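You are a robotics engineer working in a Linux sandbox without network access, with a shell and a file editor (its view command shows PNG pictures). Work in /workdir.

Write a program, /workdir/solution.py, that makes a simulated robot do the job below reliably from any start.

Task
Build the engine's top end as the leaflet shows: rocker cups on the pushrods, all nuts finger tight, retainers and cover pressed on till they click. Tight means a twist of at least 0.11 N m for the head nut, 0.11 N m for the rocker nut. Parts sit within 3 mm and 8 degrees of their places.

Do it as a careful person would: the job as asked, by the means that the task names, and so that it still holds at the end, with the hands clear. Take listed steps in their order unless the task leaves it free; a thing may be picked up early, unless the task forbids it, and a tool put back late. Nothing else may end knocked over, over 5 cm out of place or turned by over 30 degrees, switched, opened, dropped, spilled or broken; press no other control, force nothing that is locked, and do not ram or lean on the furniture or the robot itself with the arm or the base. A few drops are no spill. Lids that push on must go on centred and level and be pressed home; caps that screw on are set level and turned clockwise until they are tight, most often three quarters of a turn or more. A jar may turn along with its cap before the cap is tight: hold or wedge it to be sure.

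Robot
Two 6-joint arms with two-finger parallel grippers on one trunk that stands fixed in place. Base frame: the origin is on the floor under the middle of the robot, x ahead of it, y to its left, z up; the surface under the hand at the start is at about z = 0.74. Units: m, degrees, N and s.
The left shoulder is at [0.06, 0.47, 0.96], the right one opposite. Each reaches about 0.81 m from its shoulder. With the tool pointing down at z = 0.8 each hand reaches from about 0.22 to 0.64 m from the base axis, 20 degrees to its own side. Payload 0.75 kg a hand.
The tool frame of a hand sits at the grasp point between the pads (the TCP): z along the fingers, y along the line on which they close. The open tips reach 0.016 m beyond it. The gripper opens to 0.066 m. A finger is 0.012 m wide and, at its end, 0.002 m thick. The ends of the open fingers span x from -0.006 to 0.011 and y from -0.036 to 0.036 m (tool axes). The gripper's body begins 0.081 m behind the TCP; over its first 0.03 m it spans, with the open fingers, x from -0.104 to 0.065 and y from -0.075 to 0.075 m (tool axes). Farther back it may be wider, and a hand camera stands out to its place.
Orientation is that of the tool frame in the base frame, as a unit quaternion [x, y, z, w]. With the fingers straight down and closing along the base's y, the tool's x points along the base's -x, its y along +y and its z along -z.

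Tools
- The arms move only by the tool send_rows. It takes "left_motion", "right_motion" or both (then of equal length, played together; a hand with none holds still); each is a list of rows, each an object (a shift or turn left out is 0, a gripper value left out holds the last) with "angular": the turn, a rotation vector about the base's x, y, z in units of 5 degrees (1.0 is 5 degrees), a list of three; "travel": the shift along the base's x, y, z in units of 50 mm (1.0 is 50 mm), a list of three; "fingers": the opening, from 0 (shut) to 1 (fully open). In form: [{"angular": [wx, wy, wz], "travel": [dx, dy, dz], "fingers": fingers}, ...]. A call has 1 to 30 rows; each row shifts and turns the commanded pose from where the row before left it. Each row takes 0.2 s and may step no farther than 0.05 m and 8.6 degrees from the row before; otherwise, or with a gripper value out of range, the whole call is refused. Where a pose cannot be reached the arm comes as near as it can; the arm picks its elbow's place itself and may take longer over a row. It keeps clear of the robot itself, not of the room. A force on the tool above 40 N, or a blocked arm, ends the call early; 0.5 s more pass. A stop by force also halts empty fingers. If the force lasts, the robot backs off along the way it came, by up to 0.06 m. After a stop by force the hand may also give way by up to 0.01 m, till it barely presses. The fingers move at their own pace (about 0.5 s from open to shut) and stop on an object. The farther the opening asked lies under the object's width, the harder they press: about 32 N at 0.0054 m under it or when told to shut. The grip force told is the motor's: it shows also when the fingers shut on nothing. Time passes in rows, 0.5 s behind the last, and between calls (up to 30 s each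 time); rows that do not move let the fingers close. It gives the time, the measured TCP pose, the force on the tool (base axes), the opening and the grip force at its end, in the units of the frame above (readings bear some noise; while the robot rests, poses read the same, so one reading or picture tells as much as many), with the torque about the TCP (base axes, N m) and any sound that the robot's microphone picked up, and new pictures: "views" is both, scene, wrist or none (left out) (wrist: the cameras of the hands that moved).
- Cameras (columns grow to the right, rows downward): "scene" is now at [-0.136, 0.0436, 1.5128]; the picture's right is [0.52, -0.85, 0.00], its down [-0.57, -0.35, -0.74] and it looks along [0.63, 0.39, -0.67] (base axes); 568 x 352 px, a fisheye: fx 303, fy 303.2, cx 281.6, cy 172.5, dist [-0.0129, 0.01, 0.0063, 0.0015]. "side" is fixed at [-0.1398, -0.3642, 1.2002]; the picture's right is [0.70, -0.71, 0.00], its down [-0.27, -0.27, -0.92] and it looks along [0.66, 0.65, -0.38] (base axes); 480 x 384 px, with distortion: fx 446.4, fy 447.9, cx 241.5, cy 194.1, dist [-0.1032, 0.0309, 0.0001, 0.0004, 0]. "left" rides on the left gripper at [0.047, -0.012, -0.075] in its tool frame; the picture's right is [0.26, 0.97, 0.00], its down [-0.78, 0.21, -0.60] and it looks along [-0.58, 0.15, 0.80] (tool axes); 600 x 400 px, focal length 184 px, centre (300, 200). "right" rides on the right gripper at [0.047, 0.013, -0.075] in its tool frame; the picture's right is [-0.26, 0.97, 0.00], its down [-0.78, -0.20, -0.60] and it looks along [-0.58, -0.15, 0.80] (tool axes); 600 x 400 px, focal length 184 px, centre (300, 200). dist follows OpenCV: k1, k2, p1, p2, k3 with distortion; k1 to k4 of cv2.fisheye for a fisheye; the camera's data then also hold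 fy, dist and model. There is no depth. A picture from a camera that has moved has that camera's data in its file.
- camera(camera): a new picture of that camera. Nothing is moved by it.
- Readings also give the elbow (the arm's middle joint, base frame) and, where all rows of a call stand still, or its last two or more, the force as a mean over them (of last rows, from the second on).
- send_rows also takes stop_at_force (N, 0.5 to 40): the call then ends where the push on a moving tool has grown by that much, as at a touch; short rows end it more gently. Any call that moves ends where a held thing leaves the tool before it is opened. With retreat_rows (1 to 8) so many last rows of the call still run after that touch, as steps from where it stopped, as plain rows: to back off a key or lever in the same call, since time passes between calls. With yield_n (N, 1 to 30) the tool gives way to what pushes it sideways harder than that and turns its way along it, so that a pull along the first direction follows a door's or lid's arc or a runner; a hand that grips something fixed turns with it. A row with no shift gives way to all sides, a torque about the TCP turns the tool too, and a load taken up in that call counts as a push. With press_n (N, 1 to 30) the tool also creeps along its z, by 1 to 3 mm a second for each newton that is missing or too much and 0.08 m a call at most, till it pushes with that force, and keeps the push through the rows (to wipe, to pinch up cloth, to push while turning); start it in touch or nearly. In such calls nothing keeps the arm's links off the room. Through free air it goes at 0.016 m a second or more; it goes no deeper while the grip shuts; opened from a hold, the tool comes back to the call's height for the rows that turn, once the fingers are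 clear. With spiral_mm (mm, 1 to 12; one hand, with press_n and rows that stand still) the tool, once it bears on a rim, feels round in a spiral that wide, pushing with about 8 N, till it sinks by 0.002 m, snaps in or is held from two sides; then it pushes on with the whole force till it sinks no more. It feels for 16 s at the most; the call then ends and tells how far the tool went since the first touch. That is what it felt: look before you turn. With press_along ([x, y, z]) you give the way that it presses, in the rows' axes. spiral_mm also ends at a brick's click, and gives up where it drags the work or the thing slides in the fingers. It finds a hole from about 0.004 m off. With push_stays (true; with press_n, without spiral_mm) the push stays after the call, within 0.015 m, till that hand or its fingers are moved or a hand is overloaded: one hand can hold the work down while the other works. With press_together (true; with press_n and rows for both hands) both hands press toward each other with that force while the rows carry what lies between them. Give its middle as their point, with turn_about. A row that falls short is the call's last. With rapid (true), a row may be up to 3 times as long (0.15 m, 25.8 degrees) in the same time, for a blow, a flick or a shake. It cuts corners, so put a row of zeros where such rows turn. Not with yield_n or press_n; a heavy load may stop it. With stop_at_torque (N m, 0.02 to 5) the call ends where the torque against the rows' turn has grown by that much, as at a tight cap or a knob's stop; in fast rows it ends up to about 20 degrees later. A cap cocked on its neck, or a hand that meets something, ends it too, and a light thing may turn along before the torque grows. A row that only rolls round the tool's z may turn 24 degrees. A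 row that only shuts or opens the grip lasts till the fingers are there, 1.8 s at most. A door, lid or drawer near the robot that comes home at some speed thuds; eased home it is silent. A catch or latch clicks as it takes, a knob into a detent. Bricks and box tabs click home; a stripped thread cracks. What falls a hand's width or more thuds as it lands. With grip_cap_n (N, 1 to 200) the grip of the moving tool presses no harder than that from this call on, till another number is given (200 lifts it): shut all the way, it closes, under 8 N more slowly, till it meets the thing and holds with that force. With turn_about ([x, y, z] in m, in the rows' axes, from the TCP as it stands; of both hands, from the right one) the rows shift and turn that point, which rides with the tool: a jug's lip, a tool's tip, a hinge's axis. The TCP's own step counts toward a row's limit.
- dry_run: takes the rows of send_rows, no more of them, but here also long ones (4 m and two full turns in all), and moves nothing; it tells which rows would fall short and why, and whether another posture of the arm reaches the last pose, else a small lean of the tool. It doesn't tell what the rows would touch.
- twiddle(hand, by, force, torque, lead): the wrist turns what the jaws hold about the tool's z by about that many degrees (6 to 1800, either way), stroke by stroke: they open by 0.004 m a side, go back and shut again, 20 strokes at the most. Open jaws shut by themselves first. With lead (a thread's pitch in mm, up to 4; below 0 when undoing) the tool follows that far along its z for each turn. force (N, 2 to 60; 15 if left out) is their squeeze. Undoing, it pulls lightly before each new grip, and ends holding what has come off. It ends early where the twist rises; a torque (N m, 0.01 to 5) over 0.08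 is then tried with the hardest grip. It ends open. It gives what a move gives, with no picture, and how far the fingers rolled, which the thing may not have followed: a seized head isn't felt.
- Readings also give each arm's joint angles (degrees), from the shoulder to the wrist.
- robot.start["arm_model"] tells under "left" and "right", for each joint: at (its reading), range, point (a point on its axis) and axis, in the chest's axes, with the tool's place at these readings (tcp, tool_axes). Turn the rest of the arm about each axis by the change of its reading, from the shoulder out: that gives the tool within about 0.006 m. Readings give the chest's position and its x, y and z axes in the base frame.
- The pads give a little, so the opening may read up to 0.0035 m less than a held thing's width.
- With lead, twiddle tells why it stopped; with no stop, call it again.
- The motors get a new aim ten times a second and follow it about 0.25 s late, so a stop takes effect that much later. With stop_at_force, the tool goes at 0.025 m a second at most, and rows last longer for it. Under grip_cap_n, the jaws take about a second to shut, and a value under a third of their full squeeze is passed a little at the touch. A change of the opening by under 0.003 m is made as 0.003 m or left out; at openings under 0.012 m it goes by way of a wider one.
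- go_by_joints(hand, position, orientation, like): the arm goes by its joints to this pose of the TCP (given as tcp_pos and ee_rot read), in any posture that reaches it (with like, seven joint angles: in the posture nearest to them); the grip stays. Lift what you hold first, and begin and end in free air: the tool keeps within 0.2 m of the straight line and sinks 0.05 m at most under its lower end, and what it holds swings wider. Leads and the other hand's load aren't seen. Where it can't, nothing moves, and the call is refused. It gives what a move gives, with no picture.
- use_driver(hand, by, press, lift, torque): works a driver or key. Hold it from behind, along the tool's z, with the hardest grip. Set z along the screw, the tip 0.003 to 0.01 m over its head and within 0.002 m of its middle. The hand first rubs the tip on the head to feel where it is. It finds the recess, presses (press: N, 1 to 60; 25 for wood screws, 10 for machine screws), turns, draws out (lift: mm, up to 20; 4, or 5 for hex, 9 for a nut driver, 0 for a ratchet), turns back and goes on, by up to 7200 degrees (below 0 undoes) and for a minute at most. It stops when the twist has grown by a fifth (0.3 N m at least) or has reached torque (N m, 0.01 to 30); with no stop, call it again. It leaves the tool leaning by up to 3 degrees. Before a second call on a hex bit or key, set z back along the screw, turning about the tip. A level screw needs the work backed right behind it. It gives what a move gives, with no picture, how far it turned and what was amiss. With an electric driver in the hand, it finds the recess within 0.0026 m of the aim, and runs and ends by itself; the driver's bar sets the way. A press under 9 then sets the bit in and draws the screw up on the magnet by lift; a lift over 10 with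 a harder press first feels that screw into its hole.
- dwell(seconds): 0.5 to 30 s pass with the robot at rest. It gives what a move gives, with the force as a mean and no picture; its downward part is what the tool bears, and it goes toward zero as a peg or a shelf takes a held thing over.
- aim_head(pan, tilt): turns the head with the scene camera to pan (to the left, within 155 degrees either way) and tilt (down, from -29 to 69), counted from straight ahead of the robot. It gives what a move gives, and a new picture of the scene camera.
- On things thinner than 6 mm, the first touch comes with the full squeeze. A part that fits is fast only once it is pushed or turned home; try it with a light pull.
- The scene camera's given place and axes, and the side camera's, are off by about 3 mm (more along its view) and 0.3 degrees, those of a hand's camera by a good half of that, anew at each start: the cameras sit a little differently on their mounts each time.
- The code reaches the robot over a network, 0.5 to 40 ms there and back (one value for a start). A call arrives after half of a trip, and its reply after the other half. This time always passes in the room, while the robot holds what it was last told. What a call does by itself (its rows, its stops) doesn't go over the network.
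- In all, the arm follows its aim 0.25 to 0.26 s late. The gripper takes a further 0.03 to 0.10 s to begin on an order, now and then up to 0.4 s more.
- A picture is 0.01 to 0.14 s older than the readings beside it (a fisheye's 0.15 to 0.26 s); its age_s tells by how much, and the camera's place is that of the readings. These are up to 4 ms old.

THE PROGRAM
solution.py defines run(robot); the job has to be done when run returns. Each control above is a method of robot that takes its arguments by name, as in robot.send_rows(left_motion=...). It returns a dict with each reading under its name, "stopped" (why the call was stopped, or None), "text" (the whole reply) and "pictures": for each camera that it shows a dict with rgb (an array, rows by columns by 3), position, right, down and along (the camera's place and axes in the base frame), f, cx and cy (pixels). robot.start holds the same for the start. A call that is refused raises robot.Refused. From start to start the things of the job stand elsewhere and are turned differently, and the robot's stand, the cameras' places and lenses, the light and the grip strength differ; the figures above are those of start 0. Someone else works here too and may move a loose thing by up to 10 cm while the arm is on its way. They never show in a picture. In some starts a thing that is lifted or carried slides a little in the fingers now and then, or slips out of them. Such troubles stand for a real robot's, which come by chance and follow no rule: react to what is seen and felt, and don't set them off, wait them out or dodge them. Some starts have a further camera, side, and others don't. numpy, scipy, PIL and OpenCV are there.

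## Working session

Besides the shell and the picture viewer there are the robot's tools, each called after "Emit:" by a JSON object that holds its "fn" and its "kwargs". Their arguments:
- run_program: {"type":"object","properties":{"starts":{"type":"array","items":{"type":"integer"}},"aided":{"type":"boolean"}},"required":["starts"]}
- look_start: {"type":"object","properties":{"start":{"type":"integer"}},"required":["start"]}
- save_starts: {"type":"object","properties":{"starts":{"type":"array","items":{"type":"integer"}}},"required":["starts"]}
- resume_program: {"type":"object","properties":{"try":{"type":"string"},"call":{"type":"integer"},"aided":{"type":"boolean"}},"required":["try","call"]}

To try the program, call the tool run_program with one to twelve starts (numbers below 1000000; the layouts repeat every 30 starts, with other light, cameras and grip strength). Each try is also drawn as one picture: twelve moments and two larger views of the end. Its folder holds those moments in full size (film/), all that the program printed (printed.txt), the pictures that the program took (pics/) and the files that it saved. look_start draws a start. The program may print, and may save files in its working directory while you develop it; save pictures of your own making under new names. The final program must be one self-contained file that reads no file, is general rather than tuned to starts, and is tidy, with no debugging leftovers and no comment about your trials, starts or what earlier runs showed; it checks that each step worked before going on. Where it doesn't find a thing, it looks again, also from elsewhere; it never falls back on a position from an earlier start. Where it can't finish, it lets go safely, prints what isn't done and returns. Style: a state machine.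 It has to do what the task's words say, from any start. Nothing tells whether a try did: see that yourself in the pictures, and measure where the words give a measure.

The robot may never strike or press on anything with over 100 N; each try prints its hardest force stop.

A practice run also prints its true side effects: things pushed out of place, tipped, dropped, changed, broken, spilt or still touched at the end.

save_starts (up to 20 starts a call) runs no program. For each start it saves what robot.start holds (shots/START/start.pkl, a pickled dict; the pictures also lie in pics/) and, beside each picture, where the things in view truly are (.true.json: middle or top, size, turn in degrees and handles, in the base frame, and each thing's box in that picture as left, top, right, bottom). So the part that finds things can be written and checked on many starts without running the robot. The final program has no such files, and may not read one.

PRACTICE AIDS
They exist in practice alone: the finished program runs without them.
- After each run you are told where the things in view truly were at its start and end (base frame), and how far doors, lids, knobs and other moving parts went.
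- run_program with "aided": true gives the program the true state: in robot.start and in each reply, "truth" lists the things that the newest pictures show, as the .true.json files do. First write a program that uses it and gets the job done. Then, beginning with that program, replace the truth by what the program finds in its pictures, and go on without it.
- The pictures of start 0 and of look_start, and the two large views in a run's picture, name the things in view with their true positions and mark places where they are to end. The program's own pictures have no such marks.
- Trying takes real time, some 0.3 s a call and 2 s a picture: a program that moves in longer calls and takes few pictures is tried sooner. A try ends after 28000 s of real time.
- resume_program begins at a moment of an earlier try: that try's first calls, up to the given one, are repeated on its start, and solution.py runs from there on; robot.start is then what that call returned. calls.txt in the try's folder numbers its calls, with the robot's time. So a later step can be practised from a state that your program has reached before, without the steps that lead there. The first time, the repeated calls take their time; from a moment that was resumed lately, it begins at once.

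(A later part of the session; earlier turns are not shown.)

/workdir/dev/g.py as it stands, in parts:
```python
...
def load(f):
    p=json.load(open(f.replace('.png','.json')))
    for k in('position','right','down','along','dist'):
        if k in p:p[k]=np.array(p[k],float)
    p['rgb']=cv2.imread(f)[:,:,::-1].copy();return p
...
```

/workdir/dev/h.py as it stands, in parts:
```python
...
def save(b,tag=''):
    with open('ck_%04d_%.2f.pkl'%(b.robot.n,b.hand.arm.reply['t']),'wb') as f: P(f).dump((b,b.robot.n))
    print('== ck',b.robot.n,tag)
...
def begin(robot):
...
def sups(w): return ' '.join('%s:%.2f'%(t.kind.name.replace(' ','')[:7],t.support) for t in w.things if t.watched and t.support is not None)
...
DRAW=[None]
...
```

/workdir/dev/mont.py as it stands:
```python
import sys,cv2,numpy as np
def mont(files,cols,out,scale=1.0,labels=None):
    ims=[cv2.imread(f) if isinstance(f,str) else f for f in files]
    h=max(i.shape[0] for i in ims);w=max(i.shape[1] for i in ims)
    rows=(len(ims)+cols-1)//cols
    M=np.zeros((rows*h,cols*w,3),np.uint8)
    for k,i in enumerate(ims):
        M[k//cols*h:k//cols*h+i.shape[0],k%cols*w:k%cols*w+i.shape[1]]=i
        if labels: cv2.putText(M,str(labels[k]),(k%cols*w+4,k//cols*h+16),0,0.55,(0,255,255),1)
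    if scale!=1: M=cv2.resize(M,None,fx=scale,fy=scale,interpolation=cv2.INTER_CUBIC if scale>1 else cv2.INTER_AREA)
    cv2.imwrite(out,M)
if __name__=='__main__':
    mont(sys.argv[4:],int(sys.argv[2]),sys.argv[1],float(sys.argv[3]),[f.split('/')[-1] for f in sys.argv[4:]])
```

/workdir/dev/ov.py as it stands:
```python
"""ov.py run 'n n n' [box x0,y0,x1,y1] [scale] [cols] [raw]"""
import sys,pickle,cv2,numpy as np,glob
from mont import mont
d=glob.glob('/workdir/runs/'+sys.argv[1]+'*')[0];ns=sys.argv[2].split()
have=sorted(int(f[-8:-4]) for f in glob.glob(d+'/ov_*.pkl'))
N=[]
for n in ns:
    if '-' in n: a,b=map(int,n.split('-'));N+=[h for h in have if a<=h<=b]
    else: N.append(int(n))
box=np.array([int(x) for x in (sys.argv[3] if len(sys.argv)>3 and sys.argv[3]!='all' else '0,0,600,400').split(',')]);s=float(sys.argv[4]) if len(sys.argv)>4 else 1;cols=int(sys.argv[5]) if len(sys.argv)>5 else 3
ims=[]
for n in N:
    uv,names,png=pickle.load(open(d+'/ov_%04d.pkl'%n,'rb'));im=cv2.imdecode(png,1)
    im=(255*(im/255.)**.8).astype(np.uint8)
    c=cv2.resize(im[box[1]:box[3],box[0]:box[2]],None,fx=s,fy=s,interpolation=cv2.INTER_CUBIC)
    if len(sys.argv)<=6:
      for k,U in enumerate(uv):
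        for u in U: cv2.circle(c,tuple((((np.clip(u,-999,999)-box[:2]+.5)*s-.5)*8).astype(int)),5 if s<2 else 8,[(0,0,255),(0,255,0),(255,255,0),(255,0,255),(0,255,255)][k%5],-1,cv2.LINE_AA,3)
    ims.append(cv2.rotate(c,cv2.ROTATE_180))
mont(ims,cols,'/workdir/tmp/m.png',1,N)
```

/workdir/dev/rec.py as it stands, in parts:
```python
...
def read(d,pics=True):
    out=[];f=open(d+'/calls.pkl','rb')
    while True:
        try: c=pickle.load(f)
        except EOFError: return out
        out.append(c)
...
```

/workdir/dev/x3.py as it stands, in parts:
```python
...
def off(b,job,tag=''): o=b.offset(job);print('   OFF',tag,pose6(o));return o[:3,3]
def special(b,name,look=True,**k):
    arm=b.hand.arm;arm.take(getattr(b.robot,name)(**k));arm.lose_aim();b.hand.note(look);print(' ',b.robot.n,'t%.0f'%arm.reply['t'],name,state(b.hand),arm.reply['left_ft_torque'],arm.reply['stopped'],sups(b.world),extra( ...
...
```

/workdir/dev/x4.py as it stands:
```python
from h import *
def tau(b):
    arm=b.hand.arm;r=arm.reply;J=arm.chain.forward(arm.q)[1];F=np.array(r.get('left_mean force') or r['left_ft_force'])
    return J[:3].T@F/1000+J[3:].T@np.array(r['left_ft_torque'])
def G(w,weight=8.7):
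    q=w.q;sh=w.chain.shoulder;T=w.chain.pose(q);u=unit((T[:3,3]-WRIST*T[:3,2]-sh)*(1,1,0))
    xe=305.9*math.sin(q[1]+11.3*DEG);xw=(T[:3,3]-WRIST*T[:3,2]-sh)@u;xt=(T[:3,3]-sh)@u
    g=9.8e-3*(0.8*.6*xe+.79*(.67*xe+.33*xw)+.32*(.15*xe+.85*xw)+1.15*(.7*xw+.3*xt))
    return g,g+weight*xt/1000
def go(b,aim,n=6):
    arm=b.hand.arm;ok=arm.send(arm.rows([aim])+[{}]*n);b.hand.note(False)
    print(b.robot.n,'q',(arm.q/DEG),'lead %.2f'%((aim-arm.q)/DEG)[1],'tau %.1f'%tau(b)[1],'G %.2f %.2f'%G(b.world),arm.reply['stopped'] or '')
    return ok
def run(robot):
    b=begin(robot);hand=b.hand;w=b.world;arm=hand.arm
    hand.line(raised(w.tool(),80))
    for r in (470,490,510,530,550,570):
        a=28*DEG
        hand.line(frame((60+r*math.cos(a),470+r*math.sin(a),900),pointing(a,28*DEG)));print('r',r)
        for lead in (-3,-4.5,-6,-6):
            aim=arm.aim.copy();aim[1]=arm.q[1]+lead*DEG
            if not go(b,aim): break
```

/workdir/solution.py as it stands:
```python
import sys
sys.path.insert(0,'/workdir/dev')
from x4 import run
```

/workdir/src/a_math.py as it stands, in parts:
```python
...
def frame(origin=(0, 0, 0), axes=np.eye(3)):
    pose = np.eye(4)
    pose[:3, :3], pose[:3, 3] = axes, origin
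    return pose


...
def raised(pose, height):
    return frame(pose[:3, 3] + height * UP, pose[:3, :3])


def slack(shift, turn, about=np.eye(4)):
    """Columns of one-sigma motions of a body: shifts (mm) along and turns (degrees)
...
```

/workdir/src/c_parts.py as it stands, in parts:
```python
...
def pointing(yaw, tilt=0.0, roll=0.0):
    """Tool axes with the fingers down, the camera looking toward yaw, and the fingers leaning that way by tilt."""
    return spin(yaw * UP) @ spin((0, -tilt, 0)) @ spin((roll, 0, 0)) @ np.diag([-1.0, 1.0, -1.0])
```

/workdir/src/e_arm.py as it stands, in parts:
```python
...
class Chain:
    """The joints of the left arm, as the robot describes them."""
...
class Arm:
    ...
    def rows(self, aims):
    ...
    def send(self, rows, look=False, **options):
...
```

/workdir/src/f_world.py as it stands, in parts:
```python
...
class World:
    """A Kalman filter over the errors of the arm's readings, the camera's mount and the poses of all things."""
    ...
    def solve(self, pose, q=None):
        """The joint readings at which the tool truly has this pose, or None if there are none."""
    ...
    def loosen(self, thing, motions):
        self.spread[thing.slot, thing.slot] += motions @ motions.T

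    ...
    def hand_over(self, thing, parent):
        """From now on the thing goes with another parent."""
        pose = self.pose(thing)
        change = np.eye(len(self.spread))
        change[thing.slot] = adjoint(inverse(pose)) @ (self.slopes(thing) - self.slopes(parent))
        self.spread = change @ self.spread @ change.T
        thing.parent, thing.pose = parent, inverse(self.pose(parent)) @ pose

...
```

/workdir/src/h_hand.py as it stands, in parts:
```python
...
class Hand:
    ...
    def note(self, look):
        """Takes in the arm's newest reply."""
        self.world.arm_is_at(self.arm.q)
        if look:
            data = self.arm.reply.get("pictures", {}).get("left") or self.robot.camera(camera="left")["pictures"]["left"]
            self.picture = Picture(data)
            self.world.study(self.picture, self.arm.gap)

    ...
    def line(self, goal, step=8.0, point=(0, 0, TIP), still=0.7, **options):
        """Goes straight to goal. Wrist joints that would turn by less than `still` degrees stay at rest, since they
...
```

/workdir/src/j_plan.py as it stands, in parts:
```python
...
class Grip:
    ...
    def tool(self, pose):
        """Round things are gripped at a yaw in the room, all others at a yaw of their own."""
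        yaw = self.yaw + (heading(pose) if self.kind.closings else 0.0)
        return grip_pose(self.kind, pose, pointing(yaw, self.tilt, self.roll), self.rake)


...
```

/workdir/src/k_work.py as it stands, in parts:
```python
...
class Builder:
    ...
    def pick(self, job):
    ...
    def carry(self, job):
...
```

Emit:
{"fn": "resume_program", "kwargs": {"try": "011_start0", "call": 62}}

```text
start 0: the program ran to its end; ended at 239 s after 31 calls; force stops 0; side effects: wj head is still touched; picture: runs/012_start0/film.png
truly, at the start (base frame, m): locating dowel middle [0.566, 0.089, 0.76], turned -111.0 degrees; locating dowel middle [0.548, 0.042, 0.76], turned -111.0 degrees; copper head gasket middle [0.355, 0.532, 0.755], turned -76.0 degrees; cylinder head middle [0.53, 0.536, 0.784], turned -76.0 degrees; valve spring middle [0.51, 0.11, 0.761], turned -111.0 degrees; engine pushrod middle [0.522, -0.023, 0.805], turned -111.0 degrees; rocker arm middle [0.444, 0.018, 0.757], turned -111.0 degrees; valve spring middle [0.492, 0.064, 0.761], turned -111.0 degrees; engine pushrod middle [0.503, -0.075, 0.805], turned -111.0 degrees; rocker arm middle [0.427, -0.024, 0.757], turned -111.0 degrees; head nut middle [0.398, 0.153, 0.761], turned -111.0 degrees; head nut middle [0.377, 0.099, 0.761], turned -111.0 degrees; head nut middle [0.356, 0.045, 0.761], turned -111.0 degrees; head nut middle [0.335, -0.009, 0.761], turned -111.0 degrees; spring retainer middle [0.454, 0.132, 0.754], turned -111.0 degrees; rocker nut middle [0.439, -0.074, 0.757], turned -111.0 degrees
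truly, at the end (base frame, m): locating dowel middle [0.445, 0.394, 0.824], turned -80.0 degrees; locating dowel middle [0.445, 0.286, 0.824], turned -56.0 degrees; copper head gasket middle [0.456, 0.339, 0.823], turned -90.0 degrees; cylinder head middle [0.563, 0.746, 0.892], turned -61.0 degrees; valve spring middle [0.509, 0.111, 0.761], turned -111.0 degrees; engine pushrod middle [0.522, -0.023, 0.805], turned -111.0 degrees; rocker arm middle [0.443, 0.018, 0.757], turned -111.0 degrees; valve spring middle [0.491, 0.064, 0.761], turned -111.0 degrees; engine pushrod middle [0.503, -0.074, 0.805], turned -111.0 degrees; rocker arm middle [0.427, -0.024, 0.757], turned -111.0 degrees; head nut middle [0.397, 0.153, 0.761], turned -111.0 degrees; head nut middle [0.376, 0.099, 0.761], turned -111.0 degrees; head nut middle [0.356, 0.045, 0.761], turned -111.0 degrees; head nut middle [0.335, -0.009, 0.761], turned -111.0 degrees; spring retainer middle [0.453, 0.132, 0.754], turned -111.0 degrees; rocker nut middle [0.439, -0.073, 0.757], turned -111.0 degrees
 [-3.3 -1.6 -3.3] [-0.2  0.5  0. ] F[-3. -2. -9.] gap 55.8/32N   
r 470
65 q [-28.39  13.05 109.6   -1.07  29.31  -0.09] lead -3.00 tau 5.2 G 7.86 11.97 
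66 q [-28.41  12.95 109.41  -1.08  29.61  -0.09] lead -4.41 tau 5.9 G 7.86 11.97 
67 q [-28.42  11.02 109.38  -0.91  29.69  -0.31] lead -4.07 tau 5.6 G 7.71 11.84 
68 q [-28.45   8.96 109.29  -0.72  29.8   -0.51] lead -3.94 tau 5.4 G 7.55 11.69 
  69 t193 line err [ 1.1 -0.5  0.3] [-0.  -0.1 -0.3] F[-3. -1. -9.] gap 55.8/32N   
r 490
70 q [-28.28  16.35 104.56  -0.91  30.99  -0.32] lead -2.99 tau 5.4 G 8.36 12.65 
71 q [-28.26  16.15 104.46  -1.01  31.28  -0.21] lead -4.30 tau 6.0 G 8.35 12.64 
72 q [-28.25  14.21 104.46  -1.    31.28  -0.18] lead -4.06 tau 5.4 G 8.21 12.51 
73 q [-28.24  12.07 104.52  -1.1   31.23  -0.09] lead -3.86 tau 5.2 G 8.03 12.34 
  74 t203 line err [ 0.4  0.5 -0.2] [-0.   0.1 -0.1] F[ -4.  -3. -10.] gap 55.8/32N   
r 510
75 q [-28.52  19.7   99.38  -0.77  33.01  -0.67] lead -3.01 tau 5.2 G 8.86 13.32 
76 q [-28.53  19.63  99.29  -1.    33.17  -0.2 ] lead -4.44 tau 5.9 G 8.86 13.32 
77 q [-28.54  17.9   99.3   -1.    33.21  -0.21] lead -4.27 tau 5.8 G 8.73 13.21 
78 q [-28.56  16.21  99.3   -0.99  33.1   -0.19] lead -4.30 tau 5.5 G 8.60 13.09 
  79 t213 line err [-1.8  0.2  0.3] [0.  0.  0.1] F[ -4.  -2. -10.] gap 55.8/32N   
r 530
80 q [-28.41  22.56  94.4   -1.09  34.91  -0.08] lead -3.02 tau 5.9 G 9.30 13.92 
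81 q [-28.4   22.47  94.33  -1.07  34.91  -0.07] lead -4.41 tau 6.2 G 9.29 13.92 
82 q [-28.4   22.39  94.16  -1.08  35.08  -0.08] lead -5.92 tau 6.9 G 9.29 13.93 
83 q [-28.41  22.3   94.09  -1.09  35.08  -0.  ] lead -5.90 tau 6.9 G 9.29 13.93 
  84 t222 line err [-1.1  0.4 -0.4] [ 0.1 -0.2 -0. ] F[ -4.  -3. -10.] gap 55.8/32N   
r 550
85 q [-28.44  25.99  89.06  -0.99  36.87  -0.19] lead -2.97 tau 6.2 G 9.77 14.56 
86 q [-28.45  25.94  88.87  -1.02  36.89  -0.22] lead -4.44 tau 6.5 G 9.77 14.57 
87 q [-28.47  25.85  88.77  -0.91  36.98  -0.28] lead -5.92 tau 7.0 G 9.77 14.57 
88 q [-28.45  25.74  88.73  -0.94  37.02  -0.23] lead -5.88 tau 7.0 G 9.76 14.57 
  89 t231 line err [0.8 1.1 0.6] [ 0.  -0.2 -0. ] F[ -5.  -3. -11.] gap 55.8/32N   
r 570
90 q [-28.41  29.89  82.1   -0.99  40.11  -0.19] lead -3.00 tau 6.0 G 10.30 15.29 
91 q [-28.39  29.81  82.01  -0.99  40.1   -0.22] lead -4.42 tau 6.3 G 10.30 15.29 
92 q [-28.4   29.73  81.96  -0.99  40.18  -0.22] lead -5.93 tau 6.8 G 10.30 15.29 
93 q [-28.39  29.69  81.84  -1.01  40.18  -0.22] lead -5.96 tau 6.9 G 10.30 15.30
```

View /workdir/tmp/m.png

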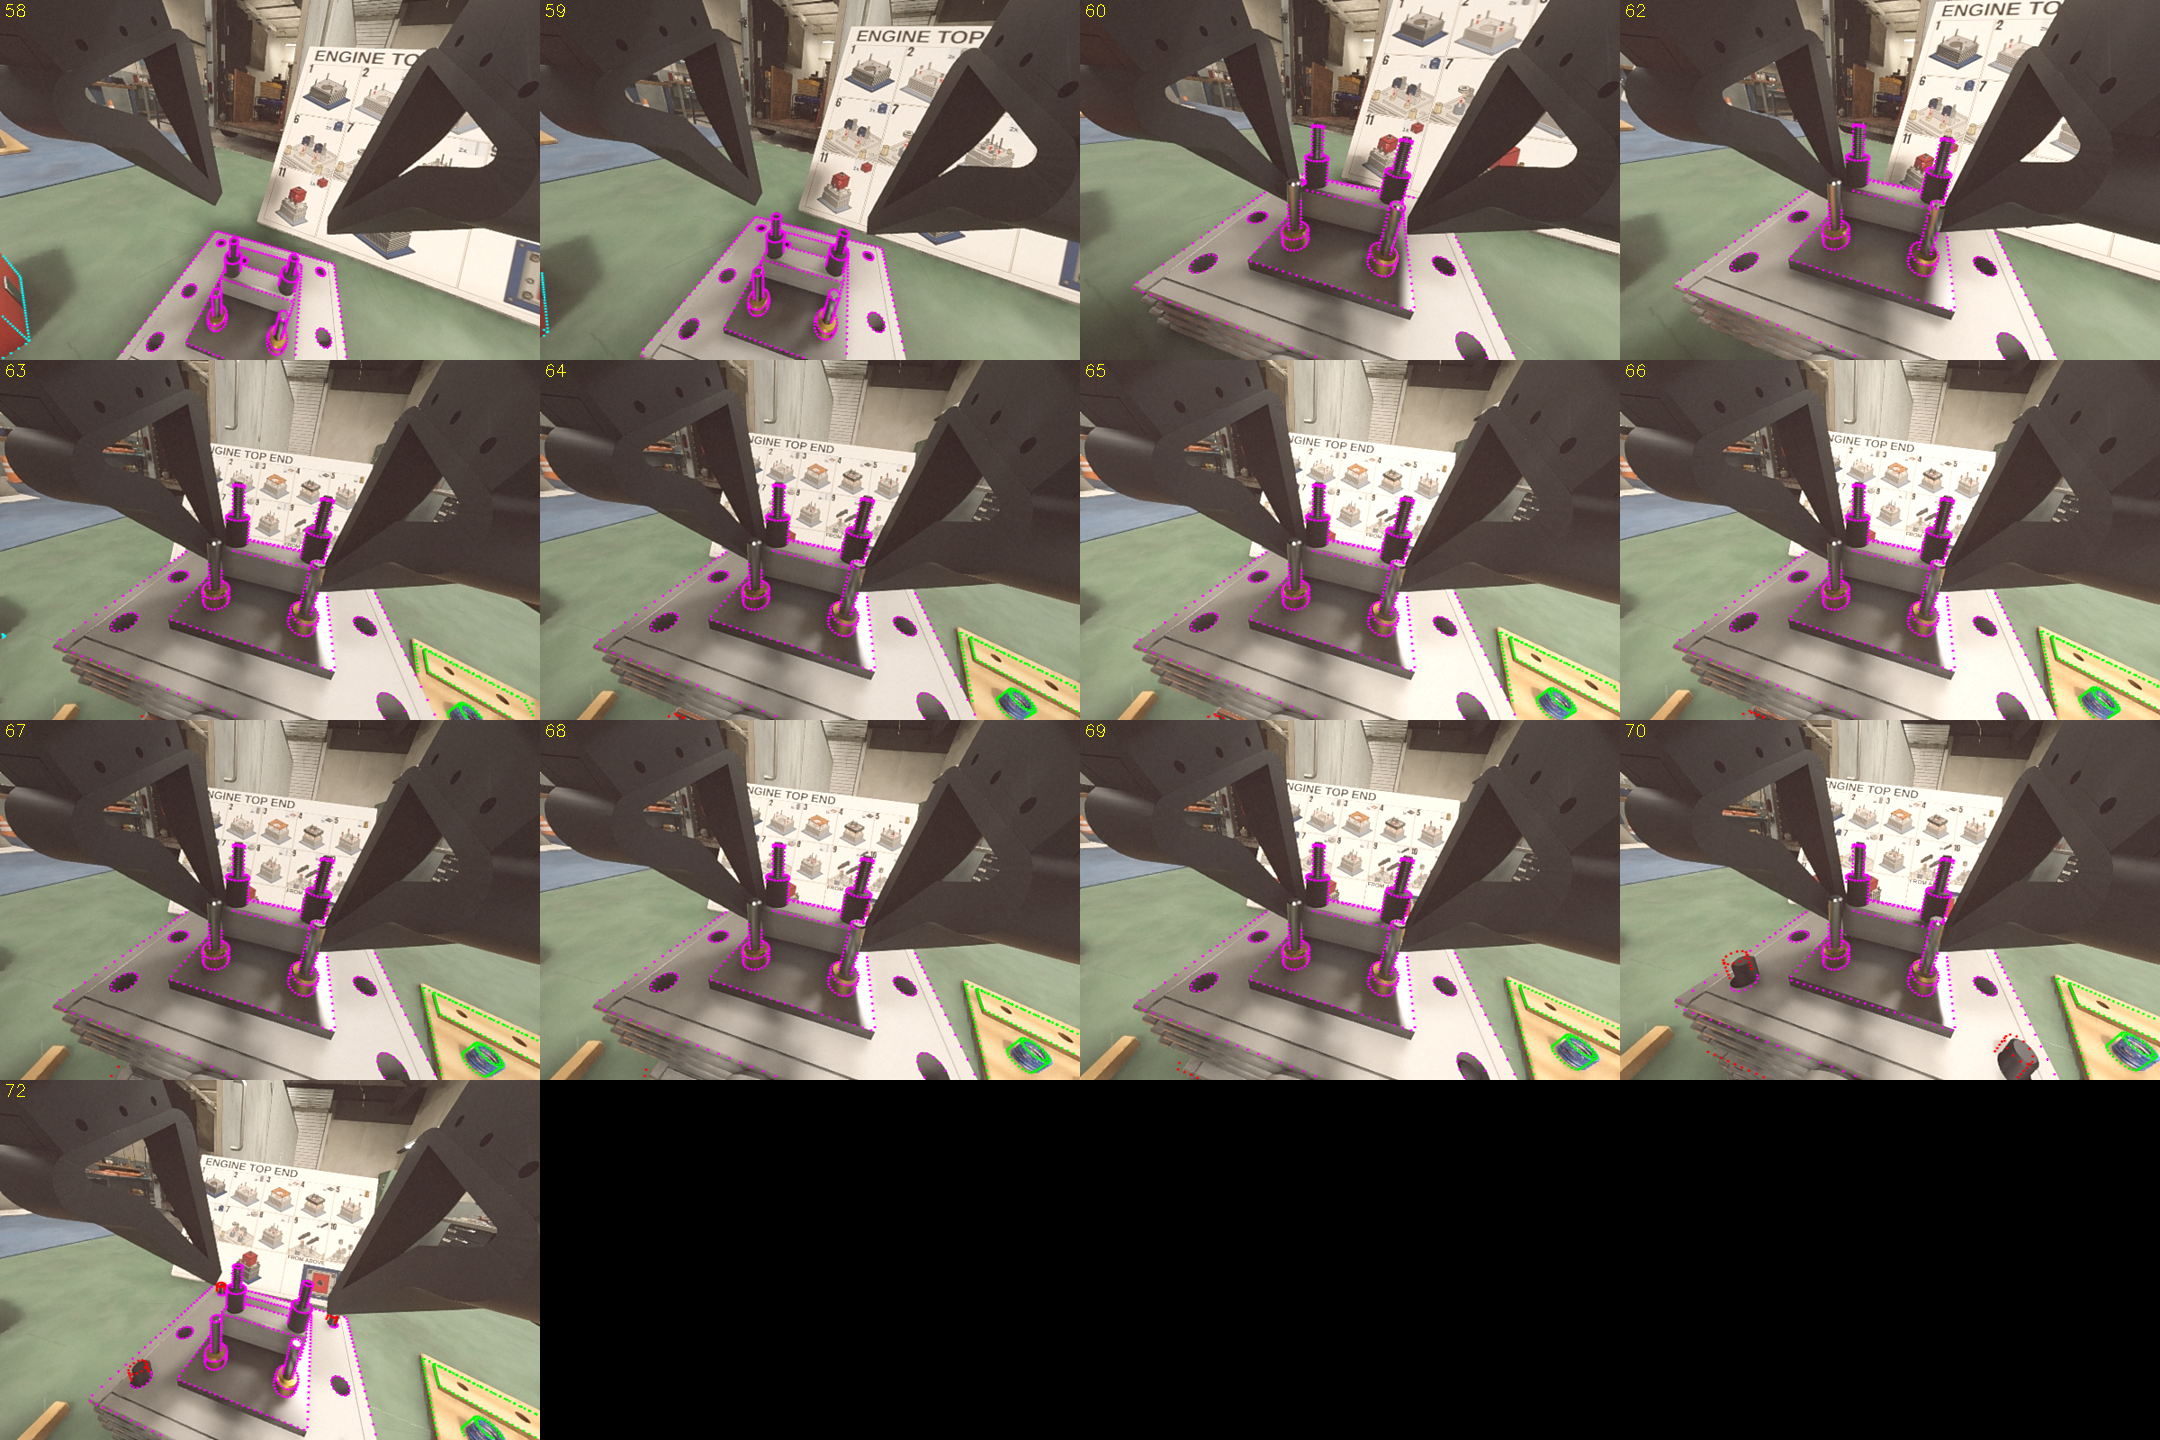

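```bash
cd /workdir; python3 - <<'E'
p='dev/x4.py';s=open(p).read()
s=s[:s.index('def run')]+'''def run(robot):
    b=begin(robot);hand=b.hand;w=b.world;arm=hand.arm
    hand.line(raised(w.tool(),80))
    for r,amp,per in ((550,1.2,2),(550,2,2),(550,2,4),(550,3,4),(590,2,2),(590,3,4)):
        a=28*DEG
        hand.line(frame((60+r*math.cos(a),470+r*math.sin(a),900),pointing(a,28*DEG)));print('r',r,amp,per,arm.q/DEG)
        aim=arm.aim.copy();aim[1]=arm.q[1]-6*DEG;go(b,aim,2)
        for k in range(2):
            aims=[]
            for i in range(8):
                x=arm.aim.copy();x[1]=arm.q[1]-(6+i*.2)*DEG;x[2]=aim[2]+amp*DEG*(1 if i%per<per/2 else -1)*(i<7);aims.append(x)
            arm.send(arm.rows(aims));hand.note(False);print('   ',arm.q/DEG,arm.reply['stopped'])
    hand.note(True);print(sups(w))
'''
open(p,'w').write(s)
E
```

```text
(no output)
```

Emit:
{"fn": "resume_program", "kwargs": {"try": "011_start0", "call": 62}}

```text
start 0: the program ran to its end; ended at 225 s after 26 calls; force stops 0; side effects: wj head is still touched; wj head does not stay where it was left; picture: runs/013_start0/film.png
truly, at the start (base frame, m): locating dowel middle [0.566, 0.089, 0.76], turned -111.0 degrees; locating dowel middle [0.548, 0.042, 0.76], turned -111.0 degrees; copper head gasket middle [0.355, 0.532, 0.755], turned -76.0 degrees; cylinder head middle [0.53, 0.536, 0.784], turned -76.0 degrees; valve spring middle [0.51, 0.11, 0.761], turned -111.0 degrees; engine pushrod middle [0.522, -0.023, 0.805], turned -111.0 degrees; rocker arm middle [0.444, 0.018, 0.757], turned -111.0 degrees; valve spring middle [0.492, 0.064, 0.761], turned -111.0 degrees; engine pushrod middle [0.503, -0.075, 0.805], turned -111.0 degrees; rocker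 arm middle [0.427, -0.024, 0.757], turned -111.0 degrees; head nut middle [0.398, 0.153, 0.761], turned -111.0 degrees; head nut middle [0.377, 0.099, 0.761], turned -111.0 degrees; head nut middle [0.356, 0.045, 0.761], turned -111.0 degrees; head nut middle [0.335, -0.009, 0.761], turned -111.0 degrees; spring retainer middle [0.454, 0.132, 0.754], turned -111.0 degrees; rocker nut middle [0.439, -0.074, 0.757], turned -111.0 degrees
truly, at the end (base frame, m): locating dowel middle [0.445, 0.394, 0.824], turned -80.0 degrees; locating dowel middle [0.445, 0.286, 0.824], turned -56.0 degrees; copper head gasket middle [0.456, 0.339, 0.823], turned -90.0 degrees; cylinder head middle [0.57, 0.749, 0.862], turned -61.0 degrees; valve spring middle [0.509, 0.111, 0.761], turned -111.0 degrees; engine pushrod middle [0.522, -0.023, 0.805], turned -111.0 degrees; rocker arm middle [0.443, 0.018, 0.757], turned -111.0 degrees; valve spring middle [0.491, 0.064, 0.761], turned -111.0 degrees; engine pushrod middle [0.503, -0.074, 0.805], turned -111.0 degrees; rocker arm middle [0.427, -0.024, 0.757], turned -111.0 degrees; head nut middle [0.397, 0.153, 0.761], turned -111.0 degrees; head nut middle [0.376, 0.099, 0.761], turned -111.0 degrees; head nut middle [0.356, 0.045, 0.761], turned -111.0 degrees; head nut middle [0.335, -0.009, 0.761], turned -111.0 degrees; spring retainer middle [0.453, 0.132, 0.754], turned -111.0 degrees; rocker nut middle [0.439, -0.073, 0.757], turned -111.0 degrees
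resumed /workdir/runs/011_start0/ck_0062_174.40.pkl
  63 t178 line err [-1.6 -2.  -0.1] [-0.2 -0.1 -0.5] F[  0.  -1. -12.] gap 55.8/32N   
  64 t184 line err [-0.9 -1.2 -0.9] [-0.2  0.4 -0.1] F[ -4.  -2. -10.] gap 55.8/32N   
r 550 1.2 2 [-28.27  26.27  88.72  -1.1   37.48  -0.02]
65 q [-28.27  26.19  88.34  -1.09  37.42  -0.01] lead -5.93 tau 6.7 G 9.81 14.62 
    [-28.39  26.13  88.67  -0.8   37.39  -0.5 ] None
    [-28.45  26.04  88.29  -0.69  37.69  -0.61] None
  68 t191 line err [ 0.3 -0.5  0.2] [-0.2  0.3 -0.2] F[-2. -1. -9.] gap 55.8/32N   
r 550 2 2 [-28.34  26.39  88.31  -0.81  37.71  -0.41]
69 q [-28.36  26.36  88.3   -0.79  37.8   -0.42] lead -5.97 tau 6.5 G 9.82 14.62 
    [-28.52  26.27  88.57  -0.52  37.9   -0.89] None
    [-28.53  26.16  89.55  -0.38  37.4   -1.06] None
  72 t198 line err [ 0.1  0.4 -0.9] [-0.2  0.1  0.1] F[-5. -2. -9.] gap 55.8/31N   
r 550 2 4 [-28.41  26.41  88.58  -0.9   37.18  -0.1 ]
73 q [-28.35  26.4   88.49  -1.01  37.21   0.09] lead -5.99 tau 6.6 G 9.82 14.62 
    [-28.35  26.31  88.06  -1.01  37.06   0.1 ] None
    [-28.37  26.21  87.11  -0.71  37.61  -0.32] None
  76 t204 line err [ 0.7  1.9 -0.2] [-0.3  0.2 -0.1] F[-0. -1. -8.] gap 55.8/32N   
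r 550 3 4 [-28.57  26.65  87.96  -0.68  37.75  -0.58]
77 q [-28.59  26.64  88.41  -0.67  37.79  -0.59] lead -5.99 tau 6.1 G 9.83 14.62 
    [-28.6   26.52  88.51  -0.6   37.79  -0.61] None
    [-28.7   26.36  88.12  -0.91  37.63  -0.32] None
  80 t213 line err [0.5 1.2 1.5] [-0.1  0.  -0.3] F[-6. -2. -9.] gap 55.8/32N   
r 590 2 2 [-28.5   33.65  75.68  -0.74  42.78  -0.64]
81 q [-28.53  33.62  75.66  -0.7   42.78  -0.68] lead -5.97 tau 6.7 G 10.78 15.93 
    [-28.62  33.71  76.58  -0.61  42.8   -0.81] stopped in row 8 (left hand): the arm was blocked; the commanded pose is now the measured one
    [-28.61  34.21  75.48  -0.51  43.58  -0.83] stopped in row 6 (left hand): the arm was blocked; the commanded pose is now the measured one
  84 t220 line err [-0.9  1.1 -9. ] [-0.2  0.   0.4] F[  9.   4. -14.] gap 55.8/32N   stops so far: 2
r 590 3 4 [-28.46  34.2   76.81  -1.09  41.19   0.33]
85 q [-28.4   34.17  76.8   -1.11  41.2    0.49] lead -5.96 tau 6.7 G 10.78 15.93 
    [-28.36  34.43  79.05  -1.13  40.96   0.47] stopped in row 5 (left hand): the arm was blocked; the commanded pose is now the measured one
    [-28.25  34.68  78.34  -1.19  41.28   0.8 ] stopped in row 11 (left hand): the arm was blocked; the commanded pose is now the measured one
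head:0.59
```

```bash
cd /workdir; cut -c1-150 runs/013_start0/printed.txt | head -14;python3 dev/ov.py 011 "58 60 62 72" 100,0,560,300 2.1 2
```

```text
resumed /workdir/runs/011_start0/ck_0062_174.40.pkl
  63 t178 line err [-1.6 -2.  -0.1] [-0.2 -0.1 -0.5] F[  0.  -1. -12.] gap 55.8/32N   
  64 t184 line err [-0.9 -1.2 -0.9] [-0.2  0.4 -0.1] F[ -4.  -2. -10.] gap 55.8/32N   
r 550 1.2 2 [-28.27  26.27  88.72  -1.1   37.48  -0.02]
65 q [-28.27  26.19  88.34  -1.09  37.42  -0.01] lead -5.93 tau 6.7 G 9.81 14.62 
    [-28.39  26.13  88.67  -0.8   37.39  -0.5 ] None
    [-28.45  26.04  88.29  -0.69  37.69  -0.61] None
  68 t191 line err [ 0.3 -0.5  0.2] [-0.2  0.3 -0.2] F[-2. -1. -9.] gap 55.8/32N   
r 550 2 2 [-28.34  26.39  88.31  -0.81  37.71  -0.41]
69 q [-28.36  26.36  88.3   -0.79  37.8   -0.42] lead -5.97 tau 6.5 G 9.82 14.62 
    [-28.52  26.27  88.57  -0.52  37.9   -0.89] None
    [-28.53  26.16  89.55  -0.38  37.4   -1.06] None
  72 t198 line err [ 0.1  0.4 -0.9] [-0.2  0.1  0.1] F[-5. -2. -9.] gap 55.8/31N   
r 550 2 4 [-28.41  26.41  88.58  -0.9   37.18  -0.1 ]
```

View /workdir/tmp/m.png

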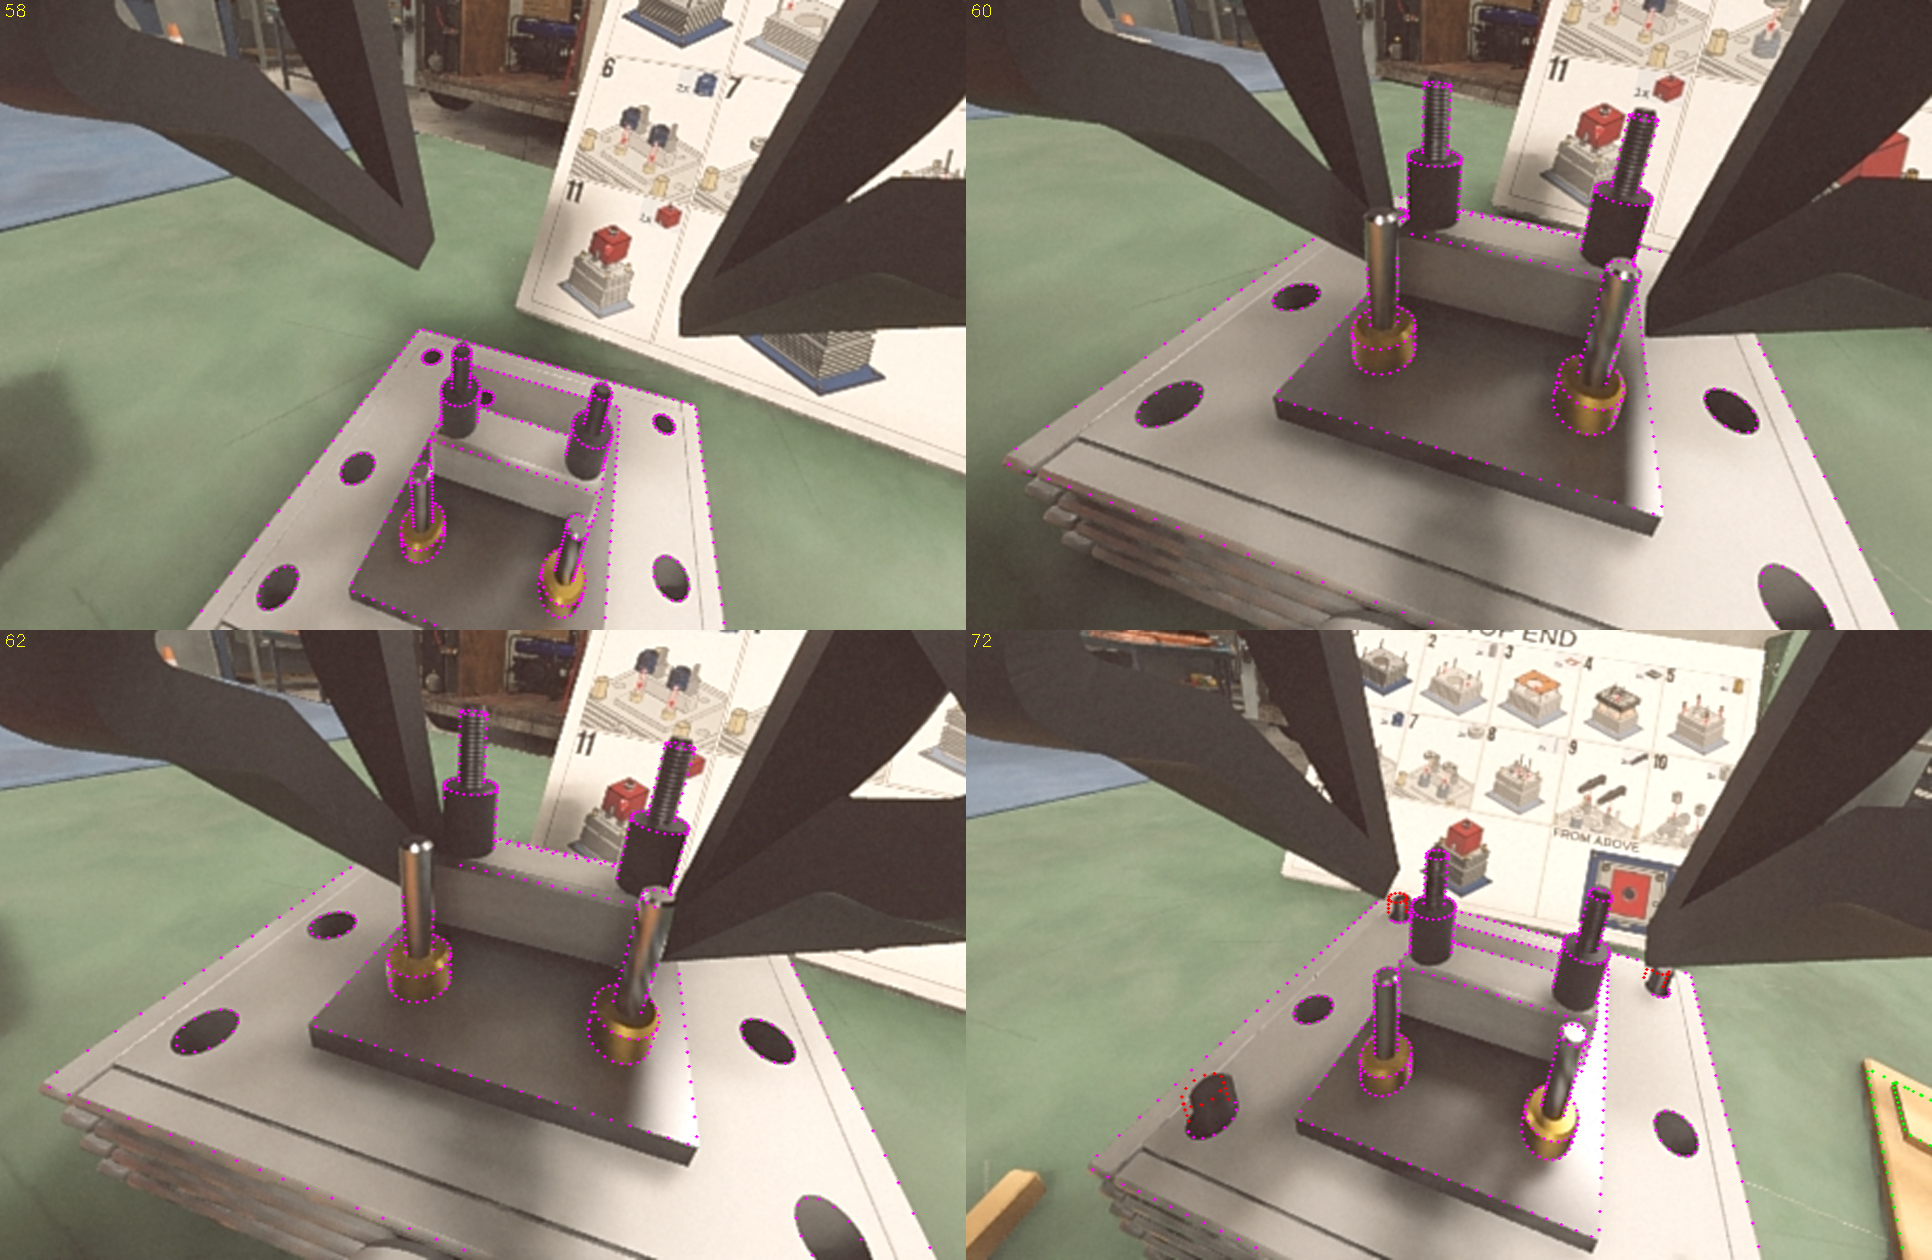

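```bash
cd /workdir/dev; python3 - <<'E'
from x4 import *
st=pickle.load(open('../shots/0/start.pkl','rb'));c=Chain(st);w=World(c,st)
print(c.limits/DEG)
for r in (480,500,520,550,580,610):
    l='%d '%r
    for t in (28,34,40,48,56,64):
        q=w.solve(frame((60+r-15*math.sin(t*DEG),470,795),pointing(0,t*DEG)))
        if q is None: l+=' none |';continue
        w.q=q;l+=' t%d G%.1f q4 %3.0f |'%(t,G(w)[1]+.1,q[4]/DEG)
    print(l)
for t in (28,34,40,48,56):
  for x in (400,455,505):
    l='t%d x%d'%(t,x)
    for z in (880,920,950):
        q=w.solve(frame((x-10,340,z),pointing(0,t*DEG)));w.q=q;l+=' G%.1f %s'%(G(w)[1],(q/DEG).round())
    print(l)
E
```

```text
[[-175.  175.]
 [-104.   70.]
 [   2.  178.]
 [-175.  175.]
 [-105.  126.]
 [-175.  175.]]
480  t28 G12.7 q4  12 | t34 G12.4 q4   2 | t40 G12.2 q4  -8 | t48 G11.9 q4 -22 | t56 G11.8 q4 -36 | t64 G11.8 q4 -51 |
500  t28 G13.3 q4  14 | t34 G13.0 q4   4 | t40 G12.8 q4  -6 | t48 G12.5 q4 -20 | t56 G12.4 q4 -34 | t64 G12.3 q4 -47 |
520  t28 G13.9 q4  17 | t34 G13.6 q4   7 | t40 G13.4 q4  -3 | t48 G13.1 q4 -17 | t56 G12.9 q4 -31 | t64 G12.9 q4 -44 |
550  t28 G14.9 q4  21 | t34 G14.5 q4  11 | t40 G14.3 q4   1 | t48 G14.0 q4 -13 | t56 G13.8 q4 -26 | t64 G13.7 q4 -40 |
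580  t28 G15.8 q4  25 | t34 G15.5 q4  15 | t40 G15.2 q4   5 | t48 G14.9 q4  -9 | t56 G14.7 q4 -22 | t64 G14.5 q4 -35 |
610  t28 G16.7 q4  30 | t34 G16.4 q4  20 | t40 G16.1 q4   9 | t48 G15.8 q4  -4 | t56 G15.5 q4 -18 | t64 G15.4 q4 -31 |
t28 x400 G8.3 [ 29.  -2. 135. -32.  25.  55.] G8.0 [ 29.  -7. 131. -24.  33.  47.] G7.8 [ 29. -10. 128. -21.  39.  42.]
t28 x455 G10.0 [ 24.   6. 124. -26.  26.  45.] G9.8 [ 24.   1. 121. -20.  33.  39.] G9.6 [ 24.  -2. 118. -18.  39.  35.]
t28 x505 G11.6 [ 21.  13. 114. -21.  28.  37.] G11.4 [ 21.   9. 111. -17.  35.  33.] G11.2 [ 21.   6. 108. -15.  40.  30.]
t34 x400 G8.0 [ 31.  -2. 139. -51.  21.  76.] G7.7 [ 31.  -9. 135. -37.  28.  60.] G7.5 [ 31. -12. 132. -31.  34.  53.]
t34 x455 G9.7 [ 25.   5. 129. -44.  20.  64.] G9.5 [ 25.  -0. 126. -32.  27.  51.] G9.3 [ 25.  -3. 123. -27.  32.  45.]
t34 x505 G11.3 [ 22.  12. 119. -35.  21.  52.] G11.0 [ 22.   7. 116. -27.  27.  43.] G10.9 [ 22.   4. 113. -23.  33.  38.]
t40 x400 G7.8 [ 33.  -3. 142. -77.  21. 102.] G7.4 [ 33.  -9. 139. -55.  25.  79.] G7.2 [ 33. -14. 136. -45.  30.  67.]
t40 x455 G9.5 [ 27.   5. 133. -71.  18.  92.] G9.2 [ 27.  -1. 130. -51.  22.  70.] G9.0 [ 27.  -5. 127. -40.  27.  58.]
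t40 x505 G11.0 [ 23.  11. 123. -61.  17.  78.] G10.8 [ 23.   6. 120. -43.  21.  59.] G10.6 [ 23.   3. 118. -35.  26.  50.]
t48 x400 G7.6 [  36.   -1.  147. -105.   27.  133.] G7.2 [ 36.  -9. 144. -84.  26. 109.] G6.9 [ 36. -14. 141. -69.  28.  92.]
t48 x455 G9.3 [  29.    6.  137. -108.   22.  129.] G8.9 [ 29.  -1. 135. -85.  21. 104.] G8.7 [ 29.  -6. 133. -68.  23.  87.]
t48 x505 G10.8 [  24.   12.  128. -104.   18.  122.] G10.5 [ 24.   6. 126. -80.  18.  96.] G10.3 [ 24.   2. 123. -63.  20.  79.]
t56 x400 G7.6 [  38.    2.  150. -122.   37.  152.] G7.1 [  38.   -7.  148. -107.   32.  133.] G6.7 [ 38. -13. 146. -93.  31. 118.]
t56 x455 G9.2 [  31.    8.  141. -127.   32.  150.] G8.8 [  31.    0.  139. -113.   27.  134.] G8.5 [ 31.  -5. 137. -99.  25. 118.]
t56 x505 G10.7 [  26.   13.  132. -129.   28.  148.] G10.3 [  26.    7.  130. -114.   23.  131.] G10.1 [  26.    2.  128. -100.   21.  116.]
```

```bash
cd /workdir; cat > dev/x5.py <<'E'
from x3 import *
def run(robot):
    b=begin(robot);DRAW[0]=b.robot;hand=b.hand;w=b.world;arm=hand.arm
    j=b.jobs[3];w.put(j.thing,j.base,j.seat,slack((.3,.3,.1),(.05,.05,.3)))
    for job in b.jobs[4:5]:
        b.pick(job);print('grip',b.grip.yaw/DEG,b.grip.tilt/DEG,arm.q/DEG);save(b,'picked');b.carry(job);save(b,'carried')
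        for h in (4.5,3,1,-1,-3,-5): hand.line(b.aim(job,job.entry+h),3,look=True,free=h>2);off(b,job,h)
        save(b,'on');print(arm.q/DEG)
        for i in range(4):
            special(b,'twiddle',hand='left',by=360,lead=1.25,torque=0.15);print(arm.q/DEG)
            if i==0: w.hand_over(job.thing,job.base)
            w.loosen(job.thing,slack((.3,.3,1.5),(1,1,15)));hand.note(True);off(b,job,sups(w))
E
sed -i 's/x4/x5/' solution.py
```

```text
(no output)
```

Emit:
{"fn": "resume_program", "kwargs": {"try": "011_start0", "call": 73}}

```text
start 0: the program crashed; ended at 218 s after 1 calls; force stops 1, the hardest at 57 N; side effects: wj head is still touched; picture: runs/014_start0/film.png
truly, at the start (base frame, m): locating dowel middle [0.566, 0.089, 0.76], turned -111.0 degrees; locating dowel middle [0.548, 0.042, 0.76], turned -111.0 degrees; copper head gasket middle [0.355, 0.532, 0.755], turned -76.0 degrees; cylinder head middle [0.53, 0.536, 0.784], turned -76.0 degrees; valve spring middle [0.51, 0.11, 0.761], turned -111.0 degrees; engine pushrod middle [0.522, -0.023, 0.805], turned -111.0 degrees; rocker arm middle [0.444, 0.018, 0.757], turned -111.0 degrees; valve spring middle [0.492, 0.064, 0.761], turned -111.0 degrees; engine pushrod middle [0.503, -0.075, 0.805], turned -111.0 degrees; rocker arm middle [0.427, -0.024, 0.757], turned -111.0 degrees; head nut middle [0.398, 0.153, 0.761], turned -111.0 degrees; head nut middle [0.377, 0.099, 0.761], turned -111.0 degrees; head nut middle [0.356, 0.045, 0.761], turned -111.0 degrees; head nut middle [0.335, -0.009, 0.761], turned -111.0 degrees; spring retainer middle [0.454, 0.132, 0.754], turned -111.0 degrees; rocker nut middle [0.439, -0.074, 0.757], turned -111.0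 degrees
truly, at the end (base frame, m): locating dowel middle [0.445, 0.394, 0.824], turned -79.0 degrees; locating dowel middle [0.445, 0.286, 0.824], turned -56.0 degrees; copper head gasket middle [0.455, 0.339, 0.823], turned -90.0 degrees; cylinder head middle [0.401, 0.151, 0.817], turned -146.0 degrees; valve spring middle [0.509, 0.11, 0.761], turned -111.0 degrees; engine pushrod middle [0.522, -0.023, 0.805], turned -111.0 degrees; rocker arm middle [0.443, 0.018, 0.757], turned -111.0 degrees; valve spring middle [0.491, 0.064, 0.761], turned -111.0 degrees; engine pushrod middle [0.503, -0.074, 0.805], turned -111.0 degrees; rocker arm middle [0.427, -0.024, 0.757], turned -111.0 degrees; head nut middle [0.398, 0.153, 0.761], turned -112.0 degrees; head nut middle [0.377, 0.099, 0.761], turned -112.0 degrees; head nut middle [0.356, 0.045, 0.761], turned -111.0 degrees; head nut middle [0.335, -0.009, 0.761], turned -111.0 degrees; spring retainer middle [0.453, 0.132, 0.754], turned -111.0 degrees; rocker nut middle [0.439, -0.073, 0.757], turned -111.0 degrees
resumed /workdir/runs/011_start0/ck_0073_212.30.pkl
Traceback (most recent call last):
  File "/workdir/dev/x5.py", line 6, in run
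    b.pick(job);print('grip',b.grip.yaw/DEG,b.grip.tilt/DEG,arm.q/DEG);save(b,'picked');b.carry(job);save(b,'carried')
    ~~~~~~^^^^^
  File "/workdir/src/k_work.py", line 58, in pick
    hand.travel(raised(grip.tool(world.pose(thing)), rise + kind.height - kind.low), grip.opening)
    ~~~~~~~~~~~^^^^^^^^^^^^^^^^^^^^^^^^^^^^^^^^^^^^^^^^^^^^^^^^^^^^^^^^^^^^^^^^^^^^^^^^^^^^^^^^^^^
  File "/workdir/dev/h.py", line 44, in g
    r=f(s,*a,**k);w=s.world
  File "/workdir/src/h_hand.py", line 136, in travel
    raise Trouble("the arm was stopped on its way")
v.Trouble: the arm was stopped on its way
```

```bash
cd /workdir; cut -c1-250 runs/014_start0/printed.txt | head -22;python3 dev/ov.py 014 "74-120" 190,60,410,240 2 4
```

```text
resumed /workdir/runs/011_start0/ck_0073_212.30.pkl
Traceback (most recent call last):
  File "/workdir/dev/x5.py", line 6, in run
    b.pick(job);print('grip',b.grip.yaw/DEG,b.grip.tilt/DEG,arm.q/DEG);save(b,'picked');b.carry(job);save(b,'carried')
    ~~~~~~^^^^^
  File "/workdir/src/k_work.py", line 58, in pick
    hand.travel(raised(grip.tool(world.pose(thing)), rise + kind.height - kind.low), grip.opening)
    ~~~~~~~~~~~^^^^^^^^^^^^^^^^^^^^^^^^^^^^^^^^^^^^^^^^^^^^^^^^^^^^^^^^^^^^^^^^^^^^^^^^^^^^^^^^^^^
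  File "/workdir/dev/h.py", line 44, in g
    r=f(s,*a,**k);w=s.world
  File "/workdir/src/h_hand.py", line 136, in travel
    raise Trouble("the arm was stopped on its way")
v.Trouble: the arm was stopped on its way
```

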